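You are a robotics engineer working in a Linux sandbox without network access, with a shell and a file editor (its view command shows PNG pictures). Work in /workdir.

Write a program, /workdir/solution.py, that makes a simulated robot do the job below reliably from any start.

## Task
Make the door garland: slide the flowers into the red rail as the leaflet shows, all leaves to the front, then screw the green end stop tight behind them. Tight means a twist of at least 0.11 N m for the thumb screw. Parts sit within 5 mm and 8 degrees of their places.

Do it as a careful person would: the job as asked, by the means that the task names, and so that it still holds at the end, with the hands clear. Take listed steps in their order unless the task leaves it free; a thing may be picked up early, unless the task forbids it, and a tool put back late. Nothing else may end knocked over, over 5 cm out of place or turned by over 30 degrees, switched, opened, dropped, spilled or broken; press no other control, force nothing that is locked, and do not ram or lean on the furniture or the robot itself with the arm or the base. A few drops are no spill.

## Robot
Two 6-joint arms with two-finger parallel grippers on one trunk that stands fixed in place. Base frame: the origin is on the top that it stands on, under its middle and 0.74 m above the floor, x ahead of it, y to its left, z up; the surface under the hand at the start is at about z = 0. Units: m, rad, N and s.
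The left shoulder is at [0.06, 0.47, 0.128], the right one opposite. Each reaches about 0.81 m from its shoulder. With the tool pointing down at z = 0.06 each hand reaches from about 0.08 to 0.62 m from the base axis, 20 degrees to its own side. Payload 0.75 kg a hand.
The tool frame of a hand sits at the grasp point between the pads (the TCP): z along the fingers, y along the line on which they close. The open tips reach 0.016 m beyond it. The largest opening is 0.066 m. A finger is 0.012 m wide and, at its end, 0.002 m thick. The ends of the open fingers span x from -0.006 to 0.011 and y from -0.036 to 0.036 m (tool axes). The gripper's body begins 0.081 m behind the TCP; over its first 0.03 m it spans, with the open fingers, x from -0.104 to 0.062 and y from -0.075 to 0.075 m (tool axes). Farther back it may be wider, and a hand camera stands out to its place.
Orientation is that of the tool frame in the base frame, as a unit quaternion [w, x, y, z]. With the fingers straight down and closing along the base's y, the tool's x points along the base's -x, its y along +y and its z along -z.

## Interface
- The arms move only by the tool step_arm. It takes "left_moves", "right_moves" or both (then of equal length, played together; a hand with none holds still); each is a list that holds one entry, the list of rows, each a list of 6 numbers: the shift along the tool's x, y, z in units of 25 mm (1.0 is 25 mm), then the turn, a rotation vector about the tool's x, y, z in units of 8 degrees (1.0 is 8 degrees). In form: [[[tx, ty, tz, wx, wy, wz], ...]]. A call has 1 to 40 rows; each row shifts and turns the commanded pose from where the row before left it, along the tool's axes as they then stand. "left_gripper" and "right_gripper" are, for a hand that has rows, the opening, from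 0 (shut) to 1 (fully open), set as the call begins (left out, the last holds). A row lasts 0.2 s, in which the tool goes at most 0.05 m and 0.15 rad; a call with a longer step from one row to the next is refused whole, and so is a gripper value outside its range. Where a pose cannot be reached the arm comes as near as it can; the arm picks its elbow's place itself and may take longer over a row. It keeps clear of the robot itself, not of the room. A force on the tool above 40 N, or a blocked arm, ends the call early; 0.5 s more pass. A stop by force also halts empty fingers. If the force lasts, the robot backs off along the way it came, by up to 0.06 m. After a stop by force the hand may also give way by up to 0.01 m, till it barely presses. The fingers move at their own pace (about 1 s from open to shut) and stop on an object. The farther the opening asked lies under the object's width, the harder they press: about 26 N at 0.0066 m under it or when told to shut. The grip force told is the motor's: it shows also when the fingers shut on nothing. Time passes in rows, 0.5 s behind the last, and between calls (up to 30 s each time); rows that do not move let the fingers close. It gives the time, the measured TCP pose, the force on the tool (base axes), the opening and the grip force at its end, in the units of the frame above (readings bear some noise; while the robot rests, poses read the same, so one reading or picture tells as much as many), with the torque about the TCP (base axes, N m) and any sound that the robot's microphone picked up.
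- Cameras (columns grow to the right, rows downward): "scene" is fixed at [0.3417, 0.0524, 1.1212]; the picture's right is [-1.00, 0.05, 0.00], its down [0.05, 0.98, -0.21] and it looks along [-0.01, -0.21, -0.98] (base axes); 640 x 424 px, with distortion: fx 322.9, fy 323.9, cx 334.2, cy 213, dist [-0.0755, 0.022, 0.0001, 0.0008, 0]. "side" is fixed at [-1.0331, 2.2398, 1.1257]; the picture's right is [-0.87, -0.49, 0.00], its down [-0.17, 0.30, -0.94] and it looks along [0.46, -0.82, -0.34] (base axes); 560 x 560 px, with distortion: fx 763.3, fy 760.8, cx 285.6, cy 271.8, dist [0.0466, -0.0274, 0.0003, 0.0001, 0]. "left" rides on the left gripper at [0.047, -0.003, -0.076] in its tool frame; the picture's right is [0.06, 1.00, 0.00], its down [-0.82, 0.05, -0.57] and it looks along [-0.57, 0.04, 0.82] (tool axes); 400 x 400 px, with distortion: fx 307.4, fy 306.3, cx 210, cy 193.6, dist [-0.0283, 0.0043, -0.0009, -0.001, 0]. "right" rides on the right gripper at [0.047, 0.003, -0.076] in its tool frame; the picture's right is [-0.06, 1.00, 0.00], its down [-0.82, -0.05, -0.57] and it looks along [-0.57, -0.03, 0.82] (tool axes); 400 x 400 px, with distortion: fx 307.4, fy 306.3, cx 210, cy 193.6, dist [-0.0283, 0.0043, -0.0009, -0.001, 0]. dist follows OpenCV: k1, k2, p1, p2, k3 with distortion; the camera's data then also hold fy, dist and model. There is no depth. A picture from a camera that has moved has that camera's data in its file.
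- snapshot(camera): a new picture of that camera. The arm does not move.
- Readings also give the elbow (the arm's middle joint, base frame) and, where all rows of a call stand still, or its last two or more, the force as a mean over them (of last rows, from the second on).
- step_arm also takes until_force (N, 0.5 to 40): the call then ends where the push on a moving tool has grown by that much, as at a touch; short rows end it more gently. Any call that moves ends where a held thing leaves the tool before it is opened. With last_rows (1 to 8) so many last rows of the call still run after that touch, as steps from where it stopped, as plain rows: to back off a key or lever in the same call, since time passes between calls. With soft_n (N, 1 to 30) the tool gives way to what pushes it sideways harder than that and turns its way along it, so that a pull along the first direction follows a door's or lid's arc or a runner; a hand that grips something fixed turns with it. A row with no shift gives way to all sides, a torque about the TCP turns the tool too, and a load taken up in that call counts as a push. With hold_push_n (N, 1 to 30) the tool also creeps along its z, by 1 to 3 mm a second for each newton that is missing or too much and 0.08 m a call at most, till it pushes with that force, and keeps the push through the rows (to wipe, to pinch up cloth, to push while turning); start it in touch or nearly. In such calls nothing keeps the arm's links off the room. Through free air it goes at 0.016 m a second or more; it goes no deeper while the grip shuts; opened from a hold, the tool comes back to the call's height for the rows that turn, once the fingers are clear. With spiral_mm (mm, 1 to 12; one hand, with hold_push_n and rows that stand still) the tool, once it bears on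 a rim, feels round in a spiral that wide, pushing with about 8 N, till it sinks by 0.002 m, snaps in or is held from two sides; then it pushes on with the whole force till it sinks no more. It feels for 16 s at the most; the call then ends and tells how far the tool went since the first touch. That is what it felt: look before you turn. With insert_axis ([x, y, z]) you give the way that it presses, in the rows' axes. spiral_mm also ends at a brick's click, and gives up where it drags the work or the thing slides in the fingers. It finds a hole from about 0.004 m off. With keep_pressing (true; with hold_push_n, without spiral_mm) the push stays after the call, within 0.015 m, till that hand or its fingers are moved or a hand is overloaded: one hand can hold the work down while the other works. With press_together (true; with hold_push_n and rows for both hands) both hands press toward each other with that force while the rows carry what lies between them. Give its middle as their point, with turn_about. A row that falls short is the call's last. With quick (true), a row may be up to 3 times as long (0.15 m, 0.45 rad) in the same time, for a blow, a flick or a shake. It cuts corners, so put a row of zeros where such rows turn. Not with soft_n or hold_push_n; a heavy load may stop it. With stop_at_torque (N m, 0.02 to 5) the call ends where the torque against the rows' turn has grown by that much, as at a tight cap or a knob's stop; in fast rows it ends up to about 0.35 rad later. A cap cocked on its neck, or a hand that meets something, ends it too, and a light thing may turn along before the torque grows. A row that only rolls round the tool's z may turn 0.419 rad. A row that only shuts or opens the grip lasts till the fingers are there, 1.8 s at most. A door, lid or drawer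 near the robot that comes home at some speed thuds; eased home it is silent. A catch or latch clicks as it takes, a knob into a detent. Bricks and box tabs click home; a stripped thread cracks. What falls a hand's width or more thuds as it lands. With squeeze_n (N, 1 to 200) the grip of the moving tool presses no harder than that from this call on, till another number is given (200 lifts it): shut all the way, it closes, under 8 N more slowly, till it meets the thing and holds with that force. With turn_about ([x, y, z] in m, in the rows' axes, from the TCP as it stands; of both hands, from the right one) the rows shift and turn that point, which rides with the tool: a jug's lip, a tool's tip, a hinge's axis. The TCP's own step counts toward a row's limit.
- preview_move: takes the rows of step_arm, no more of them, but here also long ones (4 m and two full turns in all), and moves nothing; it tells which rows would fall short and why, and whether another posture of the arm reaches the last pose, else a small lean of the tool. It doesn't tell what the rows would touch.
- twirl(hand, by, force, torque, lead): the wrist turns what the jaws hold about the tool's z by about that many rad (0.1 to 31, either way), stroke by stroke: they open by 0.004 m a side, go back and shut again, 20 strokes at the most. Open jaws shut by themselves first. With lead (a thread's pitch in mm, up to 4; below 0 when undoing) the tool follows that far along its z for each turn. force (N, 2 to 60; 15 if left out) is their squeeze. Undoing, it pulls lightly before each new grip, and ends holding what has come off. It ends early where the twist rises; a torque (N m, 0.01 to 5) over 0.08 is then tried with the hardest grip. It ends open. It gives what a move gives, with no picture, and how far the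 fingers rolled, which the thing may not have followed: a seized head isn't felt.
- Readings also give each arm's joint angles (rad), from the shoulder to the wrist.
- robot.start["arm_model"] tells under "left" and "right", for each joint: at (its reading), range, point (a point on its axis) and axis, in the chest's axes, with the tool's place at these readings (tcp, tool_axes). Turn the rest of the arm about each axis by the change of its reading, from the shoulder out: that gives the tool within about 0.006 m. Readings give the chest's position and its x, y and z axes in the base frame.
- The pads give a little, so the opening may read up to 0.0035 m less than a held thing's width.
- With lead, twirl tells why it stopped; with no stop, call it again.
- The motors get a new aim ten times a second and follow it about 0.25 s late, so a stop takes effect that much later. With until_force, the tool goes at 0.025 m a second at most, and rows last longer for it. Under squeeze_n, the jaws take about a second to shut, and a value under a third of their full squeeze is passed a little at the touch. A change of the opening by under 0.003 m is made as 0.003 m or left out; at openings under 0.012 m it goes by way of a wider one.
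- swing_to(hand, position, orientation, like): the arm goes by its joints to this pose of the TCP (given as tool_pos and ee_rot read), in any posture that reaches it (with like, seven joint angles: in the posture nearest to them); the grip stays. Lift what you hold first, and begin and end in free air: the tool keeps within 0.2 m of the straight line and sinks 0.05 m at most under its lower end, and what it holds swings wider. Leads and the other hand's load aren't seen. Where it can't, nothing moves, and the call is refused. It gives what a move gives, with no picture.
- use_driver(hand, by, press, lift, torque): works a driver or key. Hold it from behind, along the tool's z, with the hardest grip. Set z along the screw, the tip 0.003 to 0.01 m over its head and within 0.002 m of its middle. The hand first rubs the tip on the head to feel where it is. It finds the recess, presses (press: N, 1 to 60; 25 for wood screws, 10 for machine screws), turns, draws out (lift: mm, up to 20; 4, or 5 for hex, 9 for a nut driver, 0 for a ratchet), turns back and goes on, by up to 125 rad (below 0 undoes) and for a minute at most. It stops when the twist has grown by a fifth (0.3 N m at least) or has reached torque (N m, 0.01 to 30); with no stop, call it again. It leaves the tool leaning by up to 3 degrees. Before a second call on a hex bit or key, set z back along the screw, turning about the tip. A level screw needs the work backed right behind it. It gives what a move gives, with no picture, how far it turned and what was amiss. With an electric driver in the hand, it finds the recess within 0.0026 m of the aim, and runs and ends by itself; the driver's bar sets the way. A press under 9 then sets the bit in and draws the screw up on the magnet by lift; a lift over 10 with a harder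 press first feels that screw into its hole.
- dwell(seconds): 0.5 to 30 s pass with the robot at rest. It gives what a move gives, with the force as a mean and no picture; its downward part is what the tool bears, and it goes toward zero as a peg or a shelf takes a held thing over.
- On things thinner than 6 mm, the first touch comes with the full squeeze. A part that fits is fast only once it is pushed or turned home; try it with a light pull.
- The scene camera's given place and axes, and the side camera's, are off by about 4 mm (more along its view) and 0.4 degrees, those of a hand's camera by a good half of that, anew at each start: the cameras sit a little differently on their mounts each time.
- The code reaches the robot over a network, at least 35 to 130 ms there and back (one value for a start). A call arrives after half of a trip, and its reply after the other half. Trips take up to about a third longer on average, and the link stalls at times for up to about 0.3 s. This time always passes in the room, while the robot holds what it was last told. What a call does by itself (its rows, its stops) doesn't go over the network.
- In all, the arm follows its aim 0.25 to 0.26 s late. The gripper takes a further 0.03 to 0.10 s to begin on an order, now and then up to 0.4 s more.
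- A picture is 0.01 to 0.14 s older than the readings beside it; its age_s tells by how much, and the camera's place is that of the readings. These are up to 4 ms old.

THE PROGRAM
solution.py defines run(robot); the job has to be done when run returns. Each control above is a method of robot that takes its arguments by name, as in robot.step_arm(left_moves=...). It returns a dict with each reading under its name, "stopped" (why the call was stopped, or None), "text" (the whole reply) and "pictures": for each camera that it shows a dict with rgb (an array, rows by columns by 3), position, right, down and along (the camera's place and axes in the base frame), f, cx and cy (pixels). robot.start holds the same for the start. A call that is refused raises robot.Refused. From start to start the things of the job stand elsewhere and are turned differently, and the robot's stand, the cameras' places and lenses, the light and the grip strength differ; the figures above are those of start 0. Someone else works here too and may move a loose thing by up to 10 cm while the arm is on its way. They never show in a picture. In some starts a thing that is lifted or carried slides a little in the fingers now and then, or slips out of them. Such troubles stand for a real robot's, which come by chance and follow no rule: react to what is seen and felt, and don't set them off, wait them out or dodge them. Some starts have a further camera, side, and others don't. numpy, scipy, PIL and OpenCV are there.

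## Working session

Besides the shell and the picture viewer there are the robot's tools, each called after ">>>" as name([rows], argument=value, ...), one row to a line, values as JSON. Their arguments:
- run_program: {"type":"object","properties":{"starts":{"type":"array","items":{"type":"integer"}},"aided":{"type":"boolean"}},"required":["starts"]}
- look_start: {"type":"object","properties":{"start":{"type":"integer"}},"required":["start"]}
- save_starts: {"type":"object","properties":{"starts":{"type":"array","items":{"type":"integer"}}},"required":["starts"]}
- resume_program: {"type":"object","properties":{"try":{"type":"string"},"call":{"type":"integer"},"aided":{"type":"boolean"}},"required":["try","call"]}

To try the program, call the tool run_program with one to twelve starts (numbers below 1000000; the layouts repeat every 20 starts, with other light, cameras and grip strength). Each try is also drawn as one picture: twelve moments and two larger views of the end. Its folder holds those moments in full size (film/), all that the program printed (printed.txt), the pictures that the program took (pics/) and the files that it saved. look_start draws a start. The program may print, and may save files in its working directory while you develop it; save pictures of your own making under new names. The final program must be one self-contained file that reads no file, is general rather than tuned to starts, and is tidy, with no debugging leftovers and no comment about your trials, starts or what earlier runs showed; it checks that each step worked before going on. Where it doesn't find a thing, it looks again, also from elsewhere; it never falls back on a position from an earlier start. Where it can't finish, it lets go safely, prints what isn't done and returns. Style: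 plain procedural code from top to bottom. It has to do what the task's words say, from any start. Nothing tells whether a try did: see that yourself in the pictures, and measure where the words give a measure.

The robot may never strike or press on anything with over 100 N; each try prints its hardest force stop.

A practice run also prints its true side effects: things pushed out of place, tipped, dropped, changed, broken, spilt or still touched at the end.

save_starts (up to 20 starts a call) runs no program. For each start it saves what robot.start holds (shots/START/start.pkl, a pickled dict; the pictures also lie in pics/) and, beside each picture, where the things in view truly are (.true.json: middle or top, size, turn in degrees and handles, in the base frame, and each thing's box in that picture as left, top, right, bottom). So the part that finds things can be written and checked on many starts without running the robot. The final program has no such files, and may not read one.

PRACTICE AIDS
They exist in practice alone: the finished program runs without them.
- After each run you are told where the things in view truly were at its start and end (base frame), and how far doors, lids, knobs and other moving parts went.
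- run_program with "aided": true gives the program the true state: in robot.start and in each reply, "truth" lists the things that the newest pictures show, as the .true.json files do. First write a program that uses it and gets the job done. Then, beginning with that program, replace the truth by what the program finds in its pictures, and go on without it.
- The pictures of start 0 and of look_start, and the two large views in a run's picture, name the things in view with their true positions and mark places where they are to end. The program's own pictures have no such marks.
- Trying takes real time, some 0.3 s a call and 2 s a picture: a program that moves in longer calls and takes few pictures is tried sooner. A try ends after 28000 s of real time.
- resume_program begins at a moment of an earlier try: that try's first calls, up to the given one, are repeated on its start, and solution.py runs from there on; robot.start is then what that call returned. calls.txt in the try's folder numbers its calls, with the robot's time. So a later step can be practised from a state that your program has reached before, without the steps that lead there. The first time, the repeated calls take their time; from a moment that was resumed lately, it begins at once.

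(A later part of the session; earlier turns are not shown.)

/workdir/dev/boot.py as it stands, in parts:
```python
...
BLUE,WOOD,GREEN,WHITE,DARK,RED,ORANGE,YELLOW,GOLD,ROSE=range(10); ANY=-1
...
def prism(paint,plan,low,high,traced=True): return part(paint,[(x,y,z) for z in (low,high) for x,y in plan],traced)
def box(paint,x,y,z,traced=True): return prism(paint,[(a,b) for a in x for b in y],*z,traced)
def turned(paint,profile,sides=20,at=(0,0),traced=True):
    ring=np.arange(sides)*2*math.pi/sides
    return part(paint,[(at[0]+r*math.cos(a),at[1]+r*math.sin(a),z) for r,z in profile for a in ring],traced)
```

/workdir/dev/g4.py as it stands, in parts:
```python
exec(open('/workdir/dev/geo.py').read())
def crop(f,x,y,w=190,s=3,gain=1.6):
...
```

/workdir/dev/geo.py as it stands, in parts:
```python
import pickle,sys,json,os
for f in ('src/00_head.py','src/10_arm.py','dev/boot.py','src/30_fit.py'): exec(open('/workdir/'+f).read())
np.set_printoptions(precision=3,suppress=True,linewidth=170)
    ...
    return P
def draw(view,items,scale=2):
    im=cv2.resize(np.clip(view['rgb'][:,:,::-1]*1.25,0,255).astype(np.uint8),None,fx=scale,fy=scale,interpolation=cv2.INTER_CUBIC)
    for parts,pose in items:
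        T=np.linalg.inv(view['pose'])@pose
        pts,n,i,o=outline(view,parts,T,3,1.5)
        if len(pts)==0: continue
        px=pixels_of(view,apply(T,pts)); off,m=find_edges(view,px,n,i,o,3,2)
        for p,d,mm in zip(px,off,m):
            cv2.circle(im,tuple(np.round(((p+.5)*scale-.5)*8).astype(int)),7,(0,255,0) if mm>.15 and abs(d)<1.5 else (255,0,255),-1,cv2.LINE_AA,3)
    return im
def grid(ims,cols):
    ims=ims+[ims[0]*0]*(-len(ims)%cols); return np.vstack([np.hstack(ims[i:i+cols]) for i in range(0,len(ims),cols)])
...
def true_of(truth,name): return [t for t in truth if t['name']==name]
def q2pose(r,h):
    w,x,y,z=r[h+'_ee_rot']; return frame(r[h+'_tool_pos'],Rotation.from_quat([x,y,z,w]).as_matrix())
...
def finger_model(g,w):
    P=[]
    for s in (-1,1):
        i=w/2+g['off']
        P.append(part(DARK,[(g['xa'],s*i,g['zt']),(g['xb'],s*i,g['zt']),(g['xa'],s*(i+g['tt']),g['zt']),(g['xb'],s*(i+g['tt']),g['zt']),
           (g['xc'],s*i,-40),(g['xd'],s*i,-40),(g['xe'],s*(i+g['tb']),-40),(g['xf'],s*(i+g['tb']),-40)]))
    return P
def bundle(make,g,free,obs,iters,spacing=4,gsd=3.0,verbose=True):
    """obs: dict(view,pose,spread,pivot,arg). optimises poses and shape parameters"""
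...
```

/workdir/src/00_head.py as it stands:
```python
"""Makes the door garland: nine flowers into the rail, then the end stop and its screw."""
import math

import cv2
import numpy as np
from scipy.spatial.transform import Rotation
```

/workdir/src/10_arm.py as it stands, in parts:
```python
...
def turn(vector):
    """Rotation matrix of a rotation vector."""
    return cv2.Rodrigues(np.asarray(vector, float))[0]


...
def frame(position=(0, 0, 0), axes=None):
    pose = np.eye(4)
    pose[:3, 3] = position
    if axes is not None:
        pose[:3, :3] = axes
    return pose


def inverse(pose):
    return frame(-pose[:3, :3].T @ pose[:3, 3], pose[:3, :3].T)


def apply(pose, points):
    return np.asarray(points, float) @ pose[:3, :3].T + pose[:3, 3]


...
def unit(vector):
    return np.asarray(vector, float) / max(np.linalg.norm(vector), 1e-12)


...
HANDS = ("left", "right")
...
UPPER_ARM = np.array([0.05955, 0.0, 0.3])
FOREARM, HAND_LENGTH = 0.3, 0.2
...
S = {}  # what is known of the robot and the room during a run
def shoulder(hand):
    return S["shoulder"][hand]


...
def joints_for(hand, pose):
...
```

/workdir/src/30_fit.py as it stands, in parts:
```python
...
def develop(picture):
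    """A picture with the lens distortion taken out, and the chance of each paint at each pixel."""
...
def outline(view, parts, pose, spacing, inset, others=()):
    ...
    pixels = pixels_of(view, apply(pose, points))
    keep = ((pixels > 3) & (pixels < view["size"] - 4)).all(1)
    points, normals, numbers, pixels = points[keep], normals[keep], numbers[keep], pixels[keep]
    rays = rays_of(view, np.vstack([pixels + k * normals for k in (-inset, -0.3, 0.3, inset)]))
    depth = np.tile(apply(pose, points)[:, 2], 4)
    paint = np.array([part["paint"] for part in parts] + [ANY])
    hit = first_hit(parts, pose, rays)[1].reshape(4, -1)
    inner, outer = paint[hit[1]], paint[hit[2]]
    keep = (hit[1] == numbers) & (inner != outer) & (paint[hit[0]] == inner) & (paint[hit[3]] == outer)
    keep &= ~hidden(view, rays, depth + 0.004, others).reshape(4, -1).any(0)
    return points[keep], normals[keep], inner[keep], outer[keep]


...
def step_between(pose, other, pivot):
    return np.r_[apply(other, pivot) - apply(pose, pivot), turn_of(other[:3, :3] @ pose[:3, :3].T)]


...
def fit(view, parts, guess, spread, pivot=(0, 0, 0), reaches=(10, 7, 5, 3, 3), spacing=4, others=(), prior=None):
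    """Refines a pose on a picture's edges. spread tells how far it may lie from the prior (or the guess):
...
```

View /workdir/v/m.png

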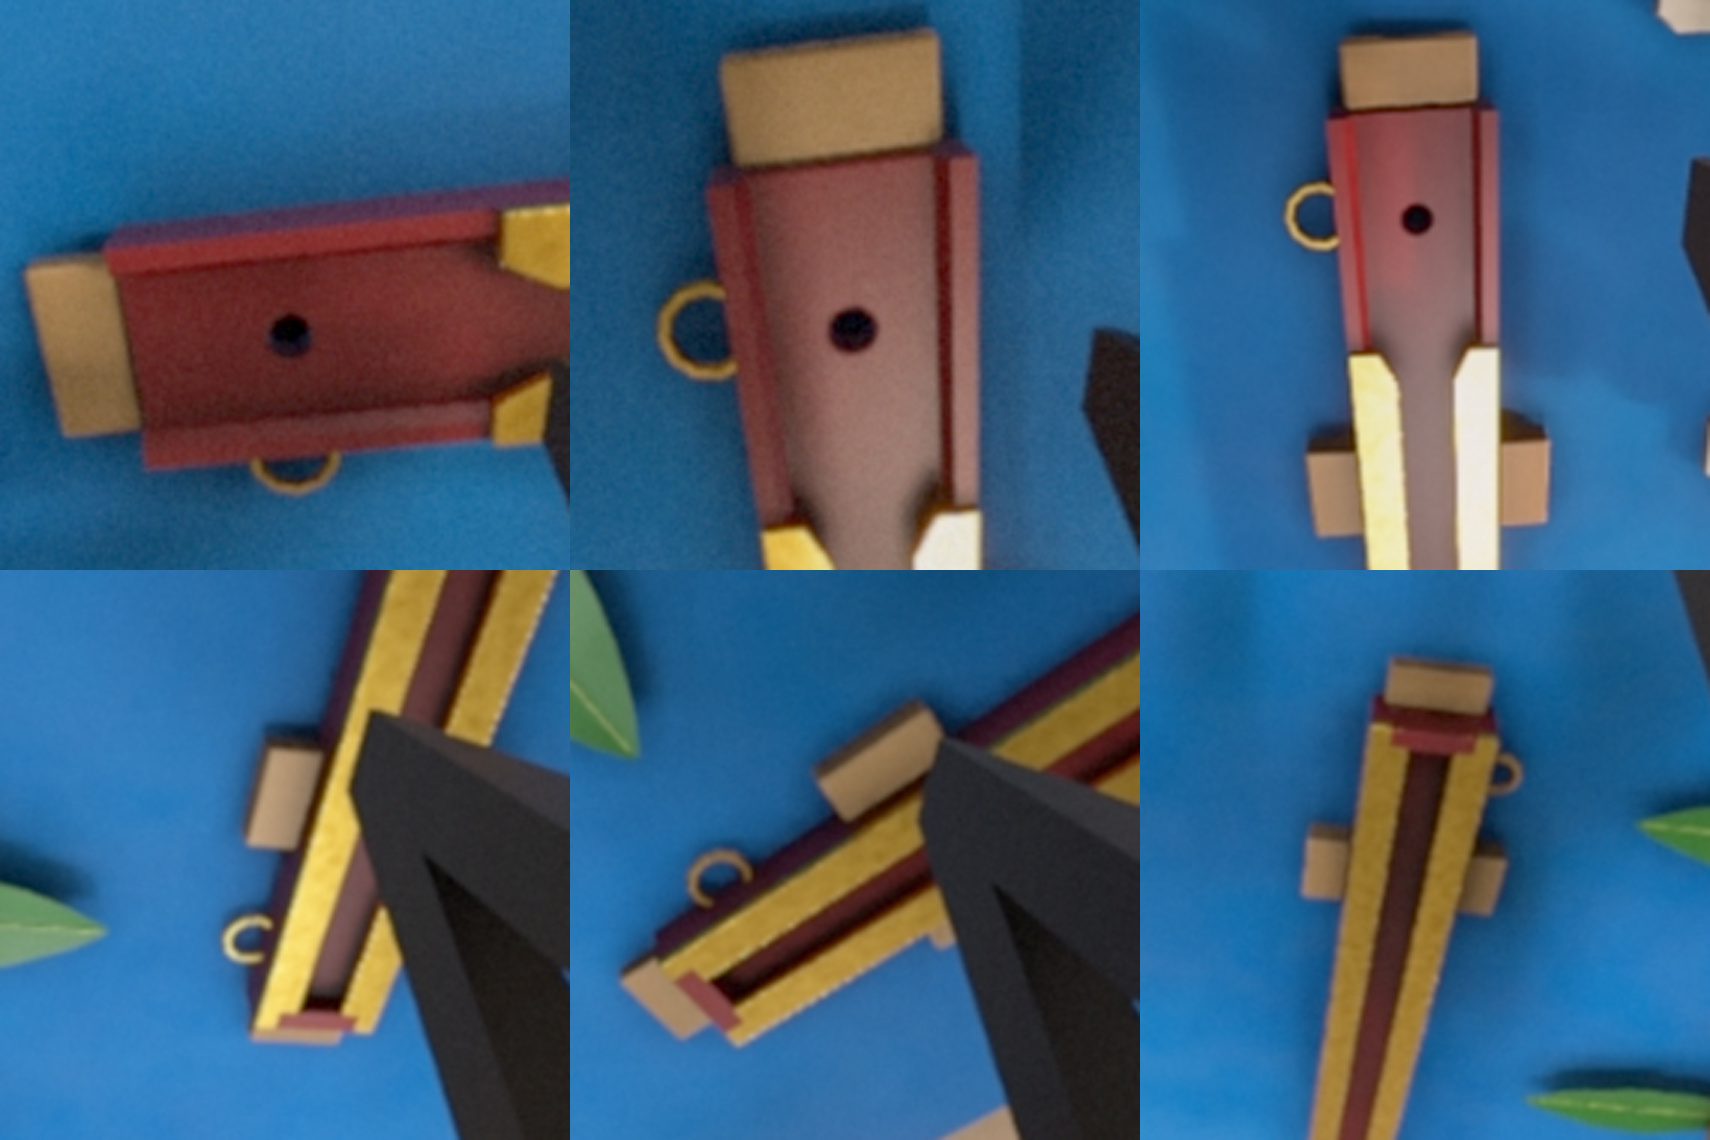

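```bash
cd /workdir && python - <<'EOF'
s=open('dev/geo.py').read()
a=s.index('G=dict'); b=s.index('def draw')
s=s[:a]+'''G=dict(hw=15,iw=11.5,fl=4,wt=12,lt=13,y0=-23,ly=24,gap=5.5,chx=4,chy=6,hr=2.6,rx=-35,ey=4,bh=7,bw=10,b1=55,b2=305,bl=20,eb=12,ew=12,eh=4,eg=.5,px=-20,py=-280,pr=8,ph=22,sg=.5,cy=132,L=390,bx=130,by=330)
def topped(paint,plan,low,high,side=None):
    return [prism(paint,plan,high-.2,high),prism(paint if side is None else side,plan,low,high-.2,False)]
def rect(x,y): return [(a,b) for a in x for b in y]
def rail_model(g):
    y1=g['y0']+g['L']
    P=topped(RED,rect((-g['hw'],g['hw']),(g['y0'],y1)),0,g['fl'])
    for s in (-1,1):
        P+=topped(RED,rect((s*g['iw'],s*g['hw']),(g['y0'],g['ly'])),g['fl'],g['wt'])
        plan=[(s*g['hw'],g['ly']),(s*(g['gap']+g['chx']),g['ly']),(s*g['gap'],g['ly']+g['chy']),(s*g['gap'],y1-g['ey']),(s*g['hw'],y1-g['ey'])]
        P.append(box(RED,(s*g['iw'],s*g['hw']),(g['ly'],y1),(g['fl'],g['lt']-2),False))
        P+=topped(GOLD,plan,g['lt']-2,g['lt'],ANY)
        P.append(box(GOLD,(s*g['iw'],s*g['hw']),(y1-g['ey'],y1),(g['lt']-.2,g['lt'])))
        for b in (g['b1'],g['b2']):
            P+=topped(WOOD,rect((s*(g['hw']+g['sg']),s*(g['hw']+g['sg']+g['bw'])),(b,b+g['bl'])),0,g['bh'],ANY)
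    P+=topped(RED,rect((-g['iw'],g['iw']),(y1-g['ey'],y1)),g['fl'],g['lt'])
    P.append(turned(DARK,[(g['hr'],g['fl']-.1),(g['hr'],g['fl']+.05)]))
    P+=topped(WOOD,rect((-g['ew'],g['ew']),(g['y0']-g['eb'],g['y0']-g['eg'])),0,g['eh'],ANY)
    P+=topped(WOOD,rect((-g['ew'],g['ew']),(y1+g['eg'],y1+g['eb'])),0,g['eh'],ANY)
    cx,cy=-g['rx'],g['cy']
    P+=topped(BLUE,rect((cx-g['bx'],cx+g['bx']),(cy-g['by'],cy+g['by'])),-12,0)
    return P
'''+s[b:]
open('dev/geo.py','w').write(s)
EOF
cat > dev/g5.py <<'EOF'
exec(open('/workdir/dev/geo.py').read())
import time
obs=[]
M=rail_model(G)
for st in (8,11,17,4):
    L=[e for e in pickle.load(open(f'runs/004_start{st}/log.pkl','rb')) if e.get('snap') in HANDS]
    b=true_of(L[0]['truth'],'door garland board')[0]['centre']
    for i,e in enumerate(L):
        if i%2 or 23<i%32<28: continue
        v=develop(e['pic']); v['rgb']=v['rgb'].astype(np.float32); h=e['snap']; T=q2pose(e['r'],h)
        v['hiders']=[(finger_model({**F,'zt':21,'xa':-5,'xb':11,'off':-2,'tt':5},66),inverse(v['given'])@T)]
        g=frame([b[0]-.035,b[1]-.132,.012]); piv=apply(inverse(g),v['given'][:3,3])
        pose,f,I=fit(v,M,g,[.006,.006,.006,.06,.06,.06],pivot=piv,reaches=(30,24,18,12,8,5,3,3),spacing=6)
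        obs.append(dict(view=v,pose=pose,prior=g,pivot=piv,spread=[.006]*3+[.06]*3,st=st,i=i,h=h,f=f,T=T))
print(np.round([o['f'] for o in obs],2))
obs=[o for o in obs if o['f']>.4]
free=[k for k in G if k not in('px','py','pr','ph','bx','by')]
for o in obs: o['pivot0']=o['pivot']
g=bundle(rail_model,G,free,obs,(6,5,4,3,3,3),spacing=5)
pickle.dump(g,open('dev/rail_g.pkl','wb'))
cv2.imwrite('v/m.png',grid([draw(o['view'],[(rail_model(g),o['pose'])],1.4) for o in obs[3:110:18]],3))
EOF
time python dev/g5.py
```

```text
[0.94 0.92 0.89 0.98 0.91 0.89 0.84 0.88 0.88 0.89 0.83 0.83 1.   0.95 0.78 0.87 0.78 0.83 0.81 0.81 0.83 0.83 0.81 0.9  0.81 0.85 0.69 0.9  0.95 0.92 0.95 0.93 0.89
 0.88 0.9  0.91 0.88 0.9  0.81 0.8  1.   0.96 0.82 0.86 0.86 0.83 0.9  0.84 0.86 0.91 0.82 0.9  0.86 0.88 0.79 0.96 0.9  0.88 0.86 0.96 0.91 0.85 0.86 0.88 0.88 0.82
 0.89 0.7  1.   0.97 0.81 0.85 0.69 0.78 0.75 0.87 0.83 0.8  0.79 0.93 0.94 0.9  0.76 0.9  0.86 0.77 0.86 0.92 0.84 0.83 0.78 0.78 0.85 0.89 0.82 0.88 0.88 0.95 0.8
 0.82 0.87 0.8  0.82 0.8  0.8  0.83 0.78 0.91 0.82 0.78 0.74 0.87]
found 0.92 {'hw': (15.09, 0.03), 'iw': (9.99, 0.09), 'fl': (6.35, 0.33), 'wt': (11.45, 0.3), 'lt': (13.47, 0.23), 'y0': (-20.99, 0.21), 'ly': (25.03, 0.24), 'gap': (5.51, 0.03), 'chx': (3.47, 0.38), 'chy': (6.95, 0.65), 'hr': (2.77, 0.11), 'rx': (-35.16, 0.11), 'ey': (5.42, 0.15), 'bh': (7.41, 0.22), 'bw': (11.6, 0.15), 'b1': (52.14, 0.2), 'b2': (296.93, 0.3), 'bl': (23.84, 0.11), 'eb': (12.0, 0.14), 'ew': (11.94, 0.08), 'eh': (5.31, 0.24), 'eg': (0.86, 0.15), 'sg': (0.31, 0.14), 'cy': (133.72, 0.27), 'L': (389.72, 0.37)}
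real	0m15.075s
user	0m14.307s
sys	0m1.030s
```

View /workdir/v/m.png

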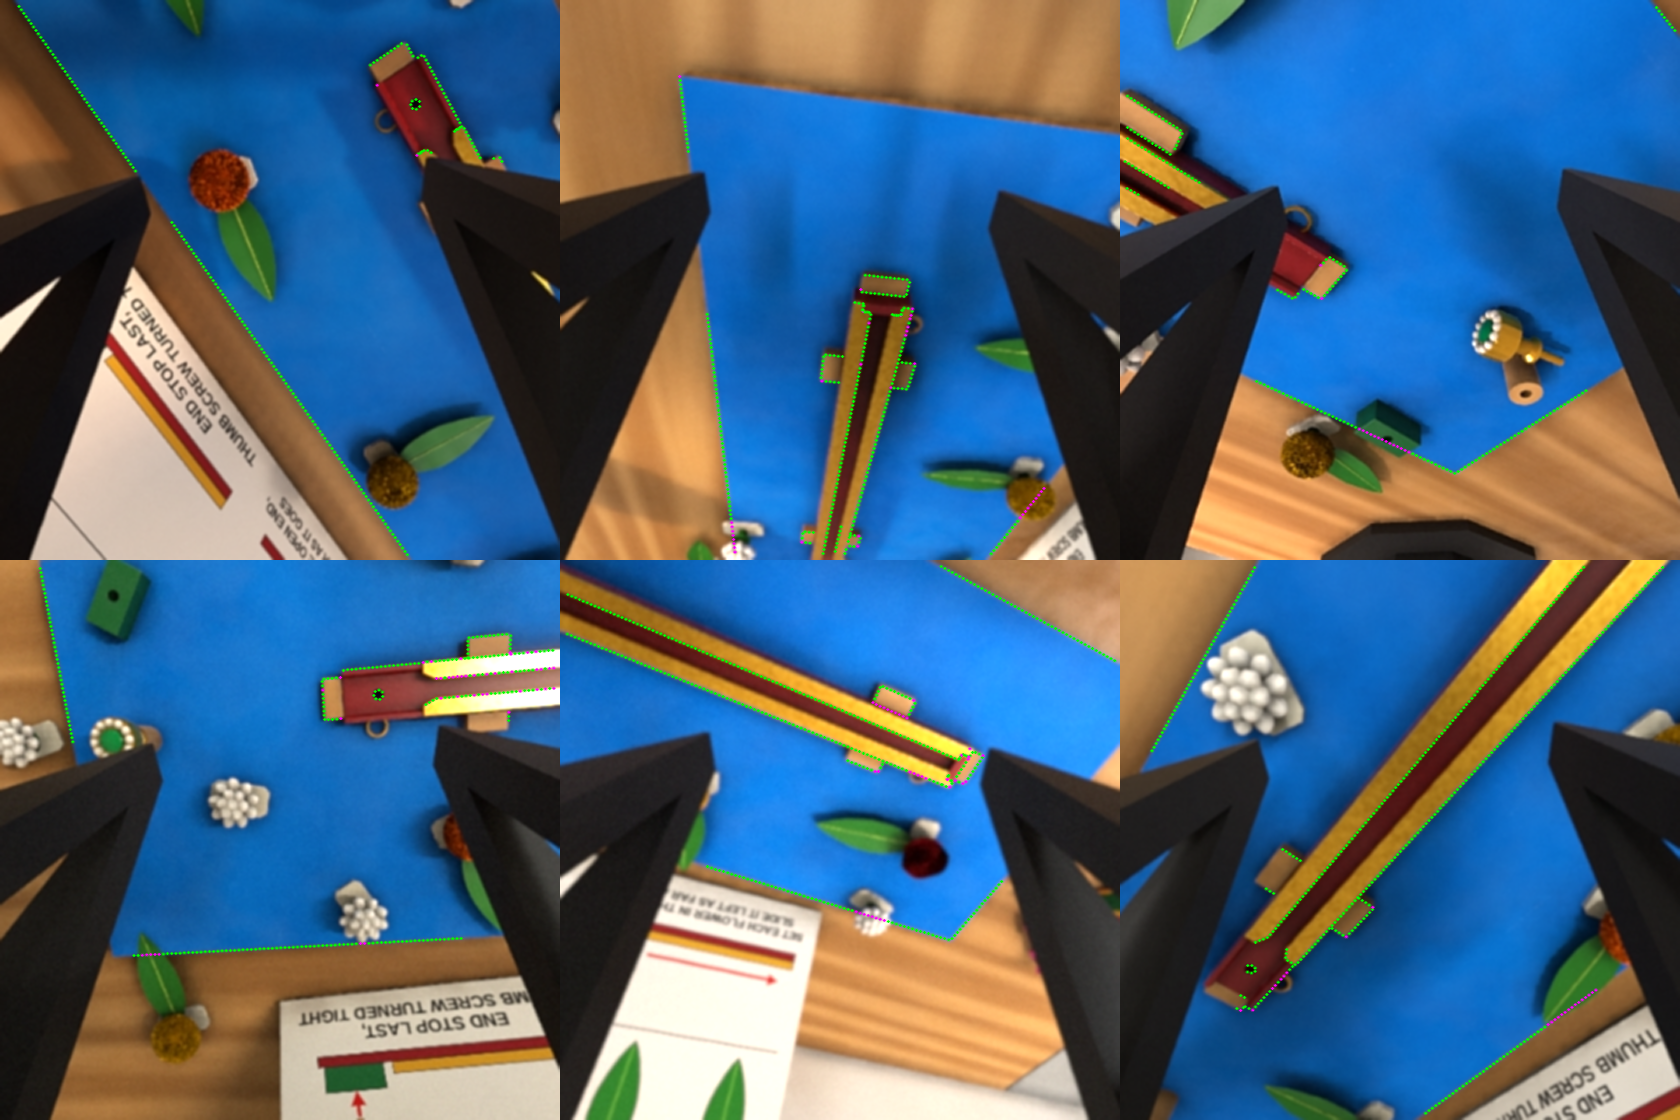

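```bash
cd /workdir && python - <<'EOF'
s=open('dev/geo.py').read()
a=s.index('G=dict'); b=s.index('def topped')
s=s[:a]+"G=dict(hw=15,iw=12,ei=10,fl=6,wt=11.5,lt=13.3,y0=-21,ly=25,gap=5.5,chx=3.5,chy=7,hr=2.7,rx=-35,ey=5,bh=7.4,bw=11.8,b1=52,b2=297,bl=24,eb=12.2,ew=12,eh=5.3,eg=.5,sg=.3,cy=134,L=390,bx=130,by=330)\n"+s[b:]
s=s.replace("(g['fl'],g['lt']-2),False))","(g['fl'],g['lt']-2),False)); P[-1]['paint']=ANY")
s=s.replace("P.append(box(GOLD,(s*g['iw'],s*g['hw'])","P.append(box(GOLD,(s*g['ei'],s*g['hw'])").replace("rect((-g['iw'],g['iw']),(y1","rect((-g['ei'],g['ei']),(y1").replace("-12,0)\n","-12,0,ANY)\n")
open('dev/geo.py','w').write(s)
s=open('src/30_fit.py').read()
s=s.replace("""    keep = (hit[1] == numbers) & (inner != outer) & (paint[hit[0]] == inner) & (paint[hit[3]] == outer)
""","""    keep = (hit[1] == numbers) & (inner != outer) & (paint[hit[0]] == inner) & (paint[hit[3]] != inner)
    outer = np.where(paint[hit[3]] == outer, outer, ANY)
""")
open('src/30_fit.py','w').write(s)
EOF
cat > dev/g5.py <<'EOF'
exec(open('/workdir/dev/geo.py').read())
obs=[]
M=rail_model(G)
for st in (8,11,17,4):
    L=[e for e in pickle.load(open(f'runs/004_start{st}/log.pkl','rb')) if e.get('snap') in HANDS]
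    b=true_of(L[0]['truth'],'door garland board')[0]['centre']
    for i,e in enumerate(L):
        v=develop(e['pic']); v['paints']=v['paints'].astype(np.float16); h=e['snap']; T=q2pose(e['r'],h)
        v['hiders']=[(finger_model({**F,'zt':21,'xa':-5,'xb':11,'off':-2,'tt':5},66),inverse(v['given'])@T)]
        g=frame([b[0]-.035,b[1]-.134,.012]); piv=apply(inverse(g),v['given'][:3,3])
        pose,f,I=fit(v,M,g,[.006,.006,.006,.06,.06,.06],pivot=piv,reaches=(30,24,18,12,8,5,3,3),spacing=6)
        obs.append(dict(view=v,pose=pose,prior=g,pivot=piv,spread=[.01]*3+[.1]*3,st=st,i=i,h=h,f=f,T=T,q=np.delete(e['r'][h+'_joint angles'],2),given=v['given']))
free=[k for k in G if k not in('bx','by','iw')]
g=bundle(rail_model,G,free,obs,(4,3,3),spacing=5)
for o in obs: del o['view']
pickle.dump((g,obs),open('dev/rail_obs.pkl','wb'))
EOF
time python dev/g5.py
cat > dev/k1.py <<'EOF'
exec(open('/workdir/dev/geo.py').read())
g,obs=pickle.load(open('dev/rail_obs.pkl','rb'))
d=pickle.load(open('shots/8/start.pkl','rb'))
S['shoulder']={h:np.add(d['chest position'],d['arm_model'][h]['point'][1]) for h in HANDS}
def axes_of(h,q):
    R0=turn(q[0]*Z); R1=R0@turn(q[1]*Y); p0=shoulder(h); p2=p0+R1@UPPER_ARM; R2=R1@turn(q[2]*Y); p4=p2+FOREARM*R2[:,2]
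    R3=R2@turn(q[3]*Z); R4=R3@turn(q[4]*Y)
    A=np.array([Z,R0[:,1],R0[:,1],R2[:,2],R3[:,1],R4[:,2]]); P=np.array([p0,p0,p2,p4,p4,p4])
    ms=[(0.8,(p0+p2)/2+.06*R1[:,2],1),(0.75,(p2+p4)/2,2),(0.9,p4+0.07*R4[:,2],5)]
    tau=np.array([sum(A[j]@np.cross(c-P[j],-9.81*m*Z) for m,c,k in ms if k>=j) for j in range(6)])
    return A,P,tau
def run(use,verbose=False):
  out=[]
  for st in (8,11,17,4):
    for h in HANDS:
        O=[o for o in obs if o['st']==st and o['h']==h and 'told' in o]
        Js=[];es=[];Ws=[];prev=None
        for o in O:
            q=joints_for(h,o['T']); A,P,tau=axes_of(h,q); c=o['given'][:3,3]; R=o['T'][:3,:3]
            true=o['prior']@inverse(o['pose'])@o['given']; e=step_between(o['given'],true,[0,0,0])
            Jq=np.vstack([np.cross(A,c-P).T,A.T]); cols=[];sd=[]
            if 'off' in use: cols.append(Jq); sd+=[.03]*6
            if 'mount' in use: cols.append(np.kron(np.eye(2),R)); sd+=[.002]*3+[.005]*3
            if 'flex' in use: cols.append((Jq*tau)[:,1:5]); sd+=[.01,.02,.03,.05]
            if 'gain' in use: cols.append(Jq*(q-[0,0,1.7,0,1.4,0])); sd+=[.02]*6
            if 'sin' in use: cols+=[Jq*np.sin(q),Jq*np.cos(q)]; sd+=[.01]*12
            if 'back' in use: cols.append(Jq*(np.sign(q-prev) if prev is not None else 0)); sd+=[.005]*6
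            if 'base' in use: cols.append(np.vstack([np.hstack([np.eye(3),np.cross(np.eye(3),c-shoulder(h)).T]),np.hstack([np.zeros((3,3)),np.eye(3)])])); sd+=[.001]*3+[.002]*3
            if 'len' in use: cols.append(np.vstack([np.column_stack([unit(P[2]-P[1]),A[3]]),np.zeros((3,2))])); sd+=[.002]*2
            prev=q
            Js.append(np.hstack(cols)); es.append(e); Ws.append(o['told']); o['q']=q
        w=np.ones(len(O))
        for it in range(4):
            H=np.diag(np.array(sd)**-2.)+sum(a*J.T@W@J for a,J,W in zip(w,Js,Ws)); x=np.linalg.solve(H,sum(a*J.T@W@e for a,J,W,e in zip(w,Js,Ws,es)))
            chi=np.array([(e-J@x)@W@(e-J@x) for J,W,e in zip(Js,Ws,es)]); w=1/(1+chi/(3*np.median(chi)))
        px=np.sqrt([c/max(W[3:,3:].trace()/2/307**2,1) for c,W in zip(chi,Ws)])
        out.append((np.median(px),np.percentile(px,90)))
        if verbose: print(st,h,np.round(x*1000,1))
  print(use,np.round(np.array(out).T,2))
run(['mount'])
run(['off','mount'],1)
run(['off','mount','flex'],1)
run(['off','mount','flex','back'])
run(['off','mount','flex','gain'])
run(['off','mount','flex','base','len'])
run(['off','mount','flex','gain','back','sin','base','len'])
EOF
python dev/k1.py
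```

```text
found 0.93 {'hw': (15.14, 0.01), 'ei': (10.01, 0.05), 'fl': (6.14, 0.18), 'wt': (11.13, 0.16), 'lt': (13.11, 0.1), 'y0': (-21.03, 0.13), 'ly': (25.3, 0.14), 'gap': (5.49, 0.01), 'chx': (3.5, 0.18), 'chy': (7.06, 0.38), 'hr': (2.79, 0.07), 'rx': (-35.2, 0.05), 'ey': (5.61, 0.08), 'bh': (7.15, 0.1), 'bw': (11.33, 0.05), 'b1': (52.38, 0.13), 'b2': (297.43, 0.18), 'bl': (23.91, 0.07), 'eb': (11.81, 0.07), 'ew': (11.95, 0.04), 'eh': (5.11, 0.11), 'eg': (0.75, 0.07), 'sg': (0.61, 0.05), 'cy': (134.09, 0.17), 'L': (390.56, 0.19)}
['mount'] [[ 6.88  6.06  2.63  5.2  11.78  6.85  5.02  4.99]
 [10.78  8.67  5.2   6.9  18.36  9.45  9.59  9.1 ]]
8 left [ 12.4  -1.9   4.4 -37.6  -6.9 -29.7   2.    2.   -1.1   1.2  -8.2  -1.7]
8 right [ -6.2  10.6  -5.7 -12.1  20.8 -16.2  -1.2   2.4  -4.    6.6  -4.2  -1. ]
11 left [  7.4   5.6  -8.6 -12.   15.7  37.5   2.8   1.8  -3.4  -3.4  -3.4   0.9]
11 right [  5.3  -9.4   8.   10.4 -19.9  58.3   0.8  -2.7  -1.2  -5.4  -3.2   2.2]
17 left [ 12.3  20.1 -35.5  16.7  73.4 -13.3   3.1   0.5  -5.  -12.5  -1.8   0.2]
17 right [-21.4   4.9 -11.5  16.7  34.3  10.3  -0.5   0.1  -1.7   9.6   0.8   1.8]
4 left [  5.3  -4.1   9.9 -27.1 -19.5  -7.2   3.3   3.5  -4.3  -4.4   0.1  -1.8]
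4 right [ 16.9  -5.5   4.7 -27.9 -14.9  55.1  -2.8  -0.4   1.2 -10.1   0.8   1.2]
['off', 'mount'] [[0.58 0.87 0.31 0.7  1.2  1.14 0.65 0.4 ]
 [0.97 2.26 0.68 1.24 3.94 1.7  1.03 0.93]]
8 left [ 12.9 -12.1  -9.2 -37.3  -6.7 -28.9   1.4   1.8   0.1   0.8  -5.8  -1.7   0.8   4.4   7.2   6.3]
8 right [ -5.6  25.  -16.8 -12.5  19.5 -16.   -0.9   2.2  -5.9   5.1  -5.7  -0.7  -1.3   2.6 -19.4  -7. ]
11 left [  7.4   5.9  -8.  -11.7  16.4  37.5   2.7   2.   -3.4  -2.5  -2.9   0.8  -0.   -0.3  -2.3   3.6]
11 right [  4.8 -23.   11.4  10.4 -18.5  57.8   0.2  -2.5   0.3  -4.3  -0.6   2.3   1.2  -0.6  16.6   8. ]
17 left [ 10.9  43.1 -21.   17.9  75.3 -13.3   2.8   1.2  -7.5  -9.    0.1  -0.9  -2.2  -5.6 -19.5   1.6]
17 right [-20.8  25.8 -16.2  16.4  32.6  10.6  -0.2  -0.4  -4.6   7.2  -0.1   1.8  -1.9   0.7 -28.7  -9. ]
4 left [  5.9 -15.7  -3.8 -27.1 -19.5  -6.6   2.8   3.3  -3.   -5.2   2.1  -1.6   0.9   4.6   9.    5.6]
4 right [ 16.7  -9.2  10.  -27.5 -15.3  54.9  -2.9  -0.3   1.4  -9.2   0.9   1.2   0.4  -1.3   5.8  -1.2]
['off', 'mount', 'flex'] [[0.42 0.64 0.3  0.4  0.76 0.65 0.48 0.36]
 [0.8  2.01 0.61 0.83 3.37 1.69 0.97 0.71]]
['off', 'mount', 'flex', 'back'] [[0.42 0.65 0.28 0.34 0.75 0.71 0.47 0.32]
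 [0.76 1.75 0.69 0.77 3.32 1.69 0.98 0.74]]
['off', 'mount', 'flex', 'gain'] [[0.33 0.55 0.31 0.38 0.74 0.65 0.34 0.34]
 [0.48 2.04 0.62 0.81 3.01 1.68 0.59 1.11]]
['off', 'mount', 'flex', 'base', 'len'] [[0.23 0.24 0.19 0.17 0.26 0.22 0.24 0.18]
 [0.37 0.41 0.35 0.28 0.5  0.44 0.35 0.4 ]]
['off', 'mount', 'flex', 'gain', 'back', 'sin', 'base', 'len'] [[0.22 0.23 0.17 0.15 0.27 0.21 0.2  0.16]
 [0.3  0.4  0.32 0.27 0.49 0.39 0.3  0.35]]
real	0m50.247s
user	0m47.954s
sys	0m2.236s
```

```bash
cd /workdir && sed -i '/^run(/d' dev/k1.py && cat >> dev/k1.py <<'EOF'
run(['off','mount','base'],1)
run(['off','mount','flex','len'])
run(['off','mount','flex','base'],1)
run(['off','mount','flex','base','back'])
run(['off','mount','flex','base','gain'])
EOF
python dev/k1.py; python - <<'EOF'
import pickle
for s in (8,11,17,4):
    d=pickle.load(open(f'/workdir/shots/{s}/start.pkl','rb')); print(d['chest position'],d['chest axes'],d['arm_model']['right']['point'][1])
EOF
```

```text
8 left [ 12.5   3.1   1.8 -40.4  -8.9 -28.9   1.2   1.6   0.1   0.4  -6.6  -1.4  -0.9   2.    0.5  -0.8  -6.8   0.1]
8 right [ 3.1  1.8 11.1 -5.6 17.3 -8.9 -1.8  1.6 -2.7 -0.1 -3.7 -0.9  6.4 -0.7  1.2 -3.9 -8.4  0. ]
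11 left [  4.2   5.   -5.6 -13.8  15.1  35.7   2.5   2.   -2.9  -1.4  -2.8   0.5   1.7   1.   -0.1  -0.8  -3.2   0. ]
11 right [ -0.5  -3.   -3.3   8.5 -19.4  54.2   0.6  -2.   -1.9  -0.9  -2.    2.   -4.4  -0.7  -0.4   0.2   1.9  -0. ]
17 left [ -3.4  -0.3 -10.3  12.3  72.4 -23.    2.6   2.   -5.9  -1.2   0.4  -1.3  11.3   0.   -1.4  -0.1   2.5  -0. ]
17 right [-10.   -3.8   7.9  21.2  31.7  20.1  -0.5  -1.   -1.7   2.    0.6   0.9   8.4  -0.3   0.8   1.4  -0.8  -0. ]
4 left [  8.7   1.7   4.5 -29.3 -21.   -4.2   2.6   3.2  -3.5  -6.5   1.4  -1.4  -2.7   1.2   0.3   1.5  -7.1   0. ]
4 right [ 12.   -3.3  -1.8 -30.2 -15.   51.   -2.7   0.    0.7  -6.4   1.1   1.3  -3.2   0.6   0.2  -1.5   3.8   0.1]
['off', 'mount', 'base'] [[0.24 0.28 0.2  0.18 0.34 0.22 0.25 0.18]
 [0.35 0.49 0.4  0.33 0.54 0.61 0.35 0.43]]
['off', 'mount', 'flex', 'len'] [[0.35 0.61 0.3  0.39 0.7  0.59 0.4  0.35]
 [0.91 2.02 0.61 0.82 3.55 1.68 1.07 0.74]]
8 left [ 12.4   1.4   5.3 -40.6  -8.7 -29.    1.2   1.6   0.1   0.2  -6.6  -1.4   0.1  -0.8   2.1  -0.1  -0.7   1.9   0.4  -0.3  -6.4   0.1]
8 right [ 3.   8.9 15.6 -5.5 17.3 -8.7 -1.7  1.7 -3.6  0.5 -4.7 -0.9 -0.4 -2.1 -3.4 -6.   5.9 -1.1  0.5 -2.8 -9.   0. ]
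11 left [  4.3   6.   -1.7 -13.9  15.2  35.8   2.5   2.   -3.1  -1.5  -2.9   0.5  -0.   -1.3  -0.6  -0.6   1.6   1.   -0.2  -0.7  -3.3   0. ]
11 right [ -0.7  -2.    1.9   8.6 -19.1  54.    0.5  -2.   -1.7  -1.1  -1.8   2.   -0.   -1.7   0.5   1.9  -4.6  -0.8  -0.2   0.3   1.8  -0. ]
17 left [ -3.5   9.6  -8.7  11.8  71.8 -23.3   2.5   1.8  -4.6  -2.4  -0.1  -1.3  -0.6  -1.2   6.8   2.8  10.8   0.8   0.2  -3.    0.6  -0. ]
17 right [-10.4   3.8   8.9  20.8  31.6  19.7  -0.4  -1.   -2.5   1.8   0.2   1.1  -0.5  -1.2  -6.   -2.9   7.6  -0.8   0.6   2.7  -1.3  -0. ]
4 left [  8.7   0.1   8.1 -29.4 -20.7  -4.1   2.6   3.2  -3.5  -6.4   1.6  -1.4   0.1  -0.9   0.2   0.8  -2.6   1.1   0.2   2.   -7.    0. ]
4 right [ 11.7  -0.5  -0.3 -30.2 -14.9  50.9  -2.6   0.    0.4  -6.4   0.9   1.4  -0.2  -0.8  -1.8  -1.2  -3.5   0.4   0.1  -1.1   3.6   0.1]
['off', 'mount', 'flex', 'base'] [[0.23 0.23 0.2  0.18 0.25 0.22 0.24 0.19]
 [0.37 0.41 0.38 0.3  0.5  0.51 0.34 0.43]]
['off', 'mount', 'flex', 'base', 'back'] [[0.23 0.24 0.2  0.2  0.26 0.2  0.22 0.2 ]
 [0.35 0.43 0.34 0.28 0.56 0.43 0.32 0.34]]
['off', 'mount', 'flex', 'base', 'gain'] [[0.23 0.24 0.18 0.17 0.28 0.21 0.22 0.19]
 [0.34 0.41 0.36 0.28 0.5  0.39 0.36 0.44]]
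[0.0, -0.0001, 0.128] [[1.0, 0.0, 0.0], [0.0, 1.0, 0.0], [0.0, 0.0, 1.0]] [0.06, -0.47, 0.0]
[0.0002, 0.0, 0.1279] [[1.0, 0.0, 0.0], [0.0, 1.0, 0.0], [0.0, 0.0, 1.0]] [0.06, -0.47, 0.0]
[0.0, 0.0, 0.1279] [[1.0, 0.0004, 0.0], [-0.0004, 1.0, 0.0], [0.0, 0.0, 1.0]] [0.06, -0.47, 0.0]
[0.0001, 0.0002, 0.128] [[1.0, 0.0, 0.0], [0.0, 1.0, 0.0], [0.0, 0.0, 1.0]] [0.06, -0.47, 0.0]
```

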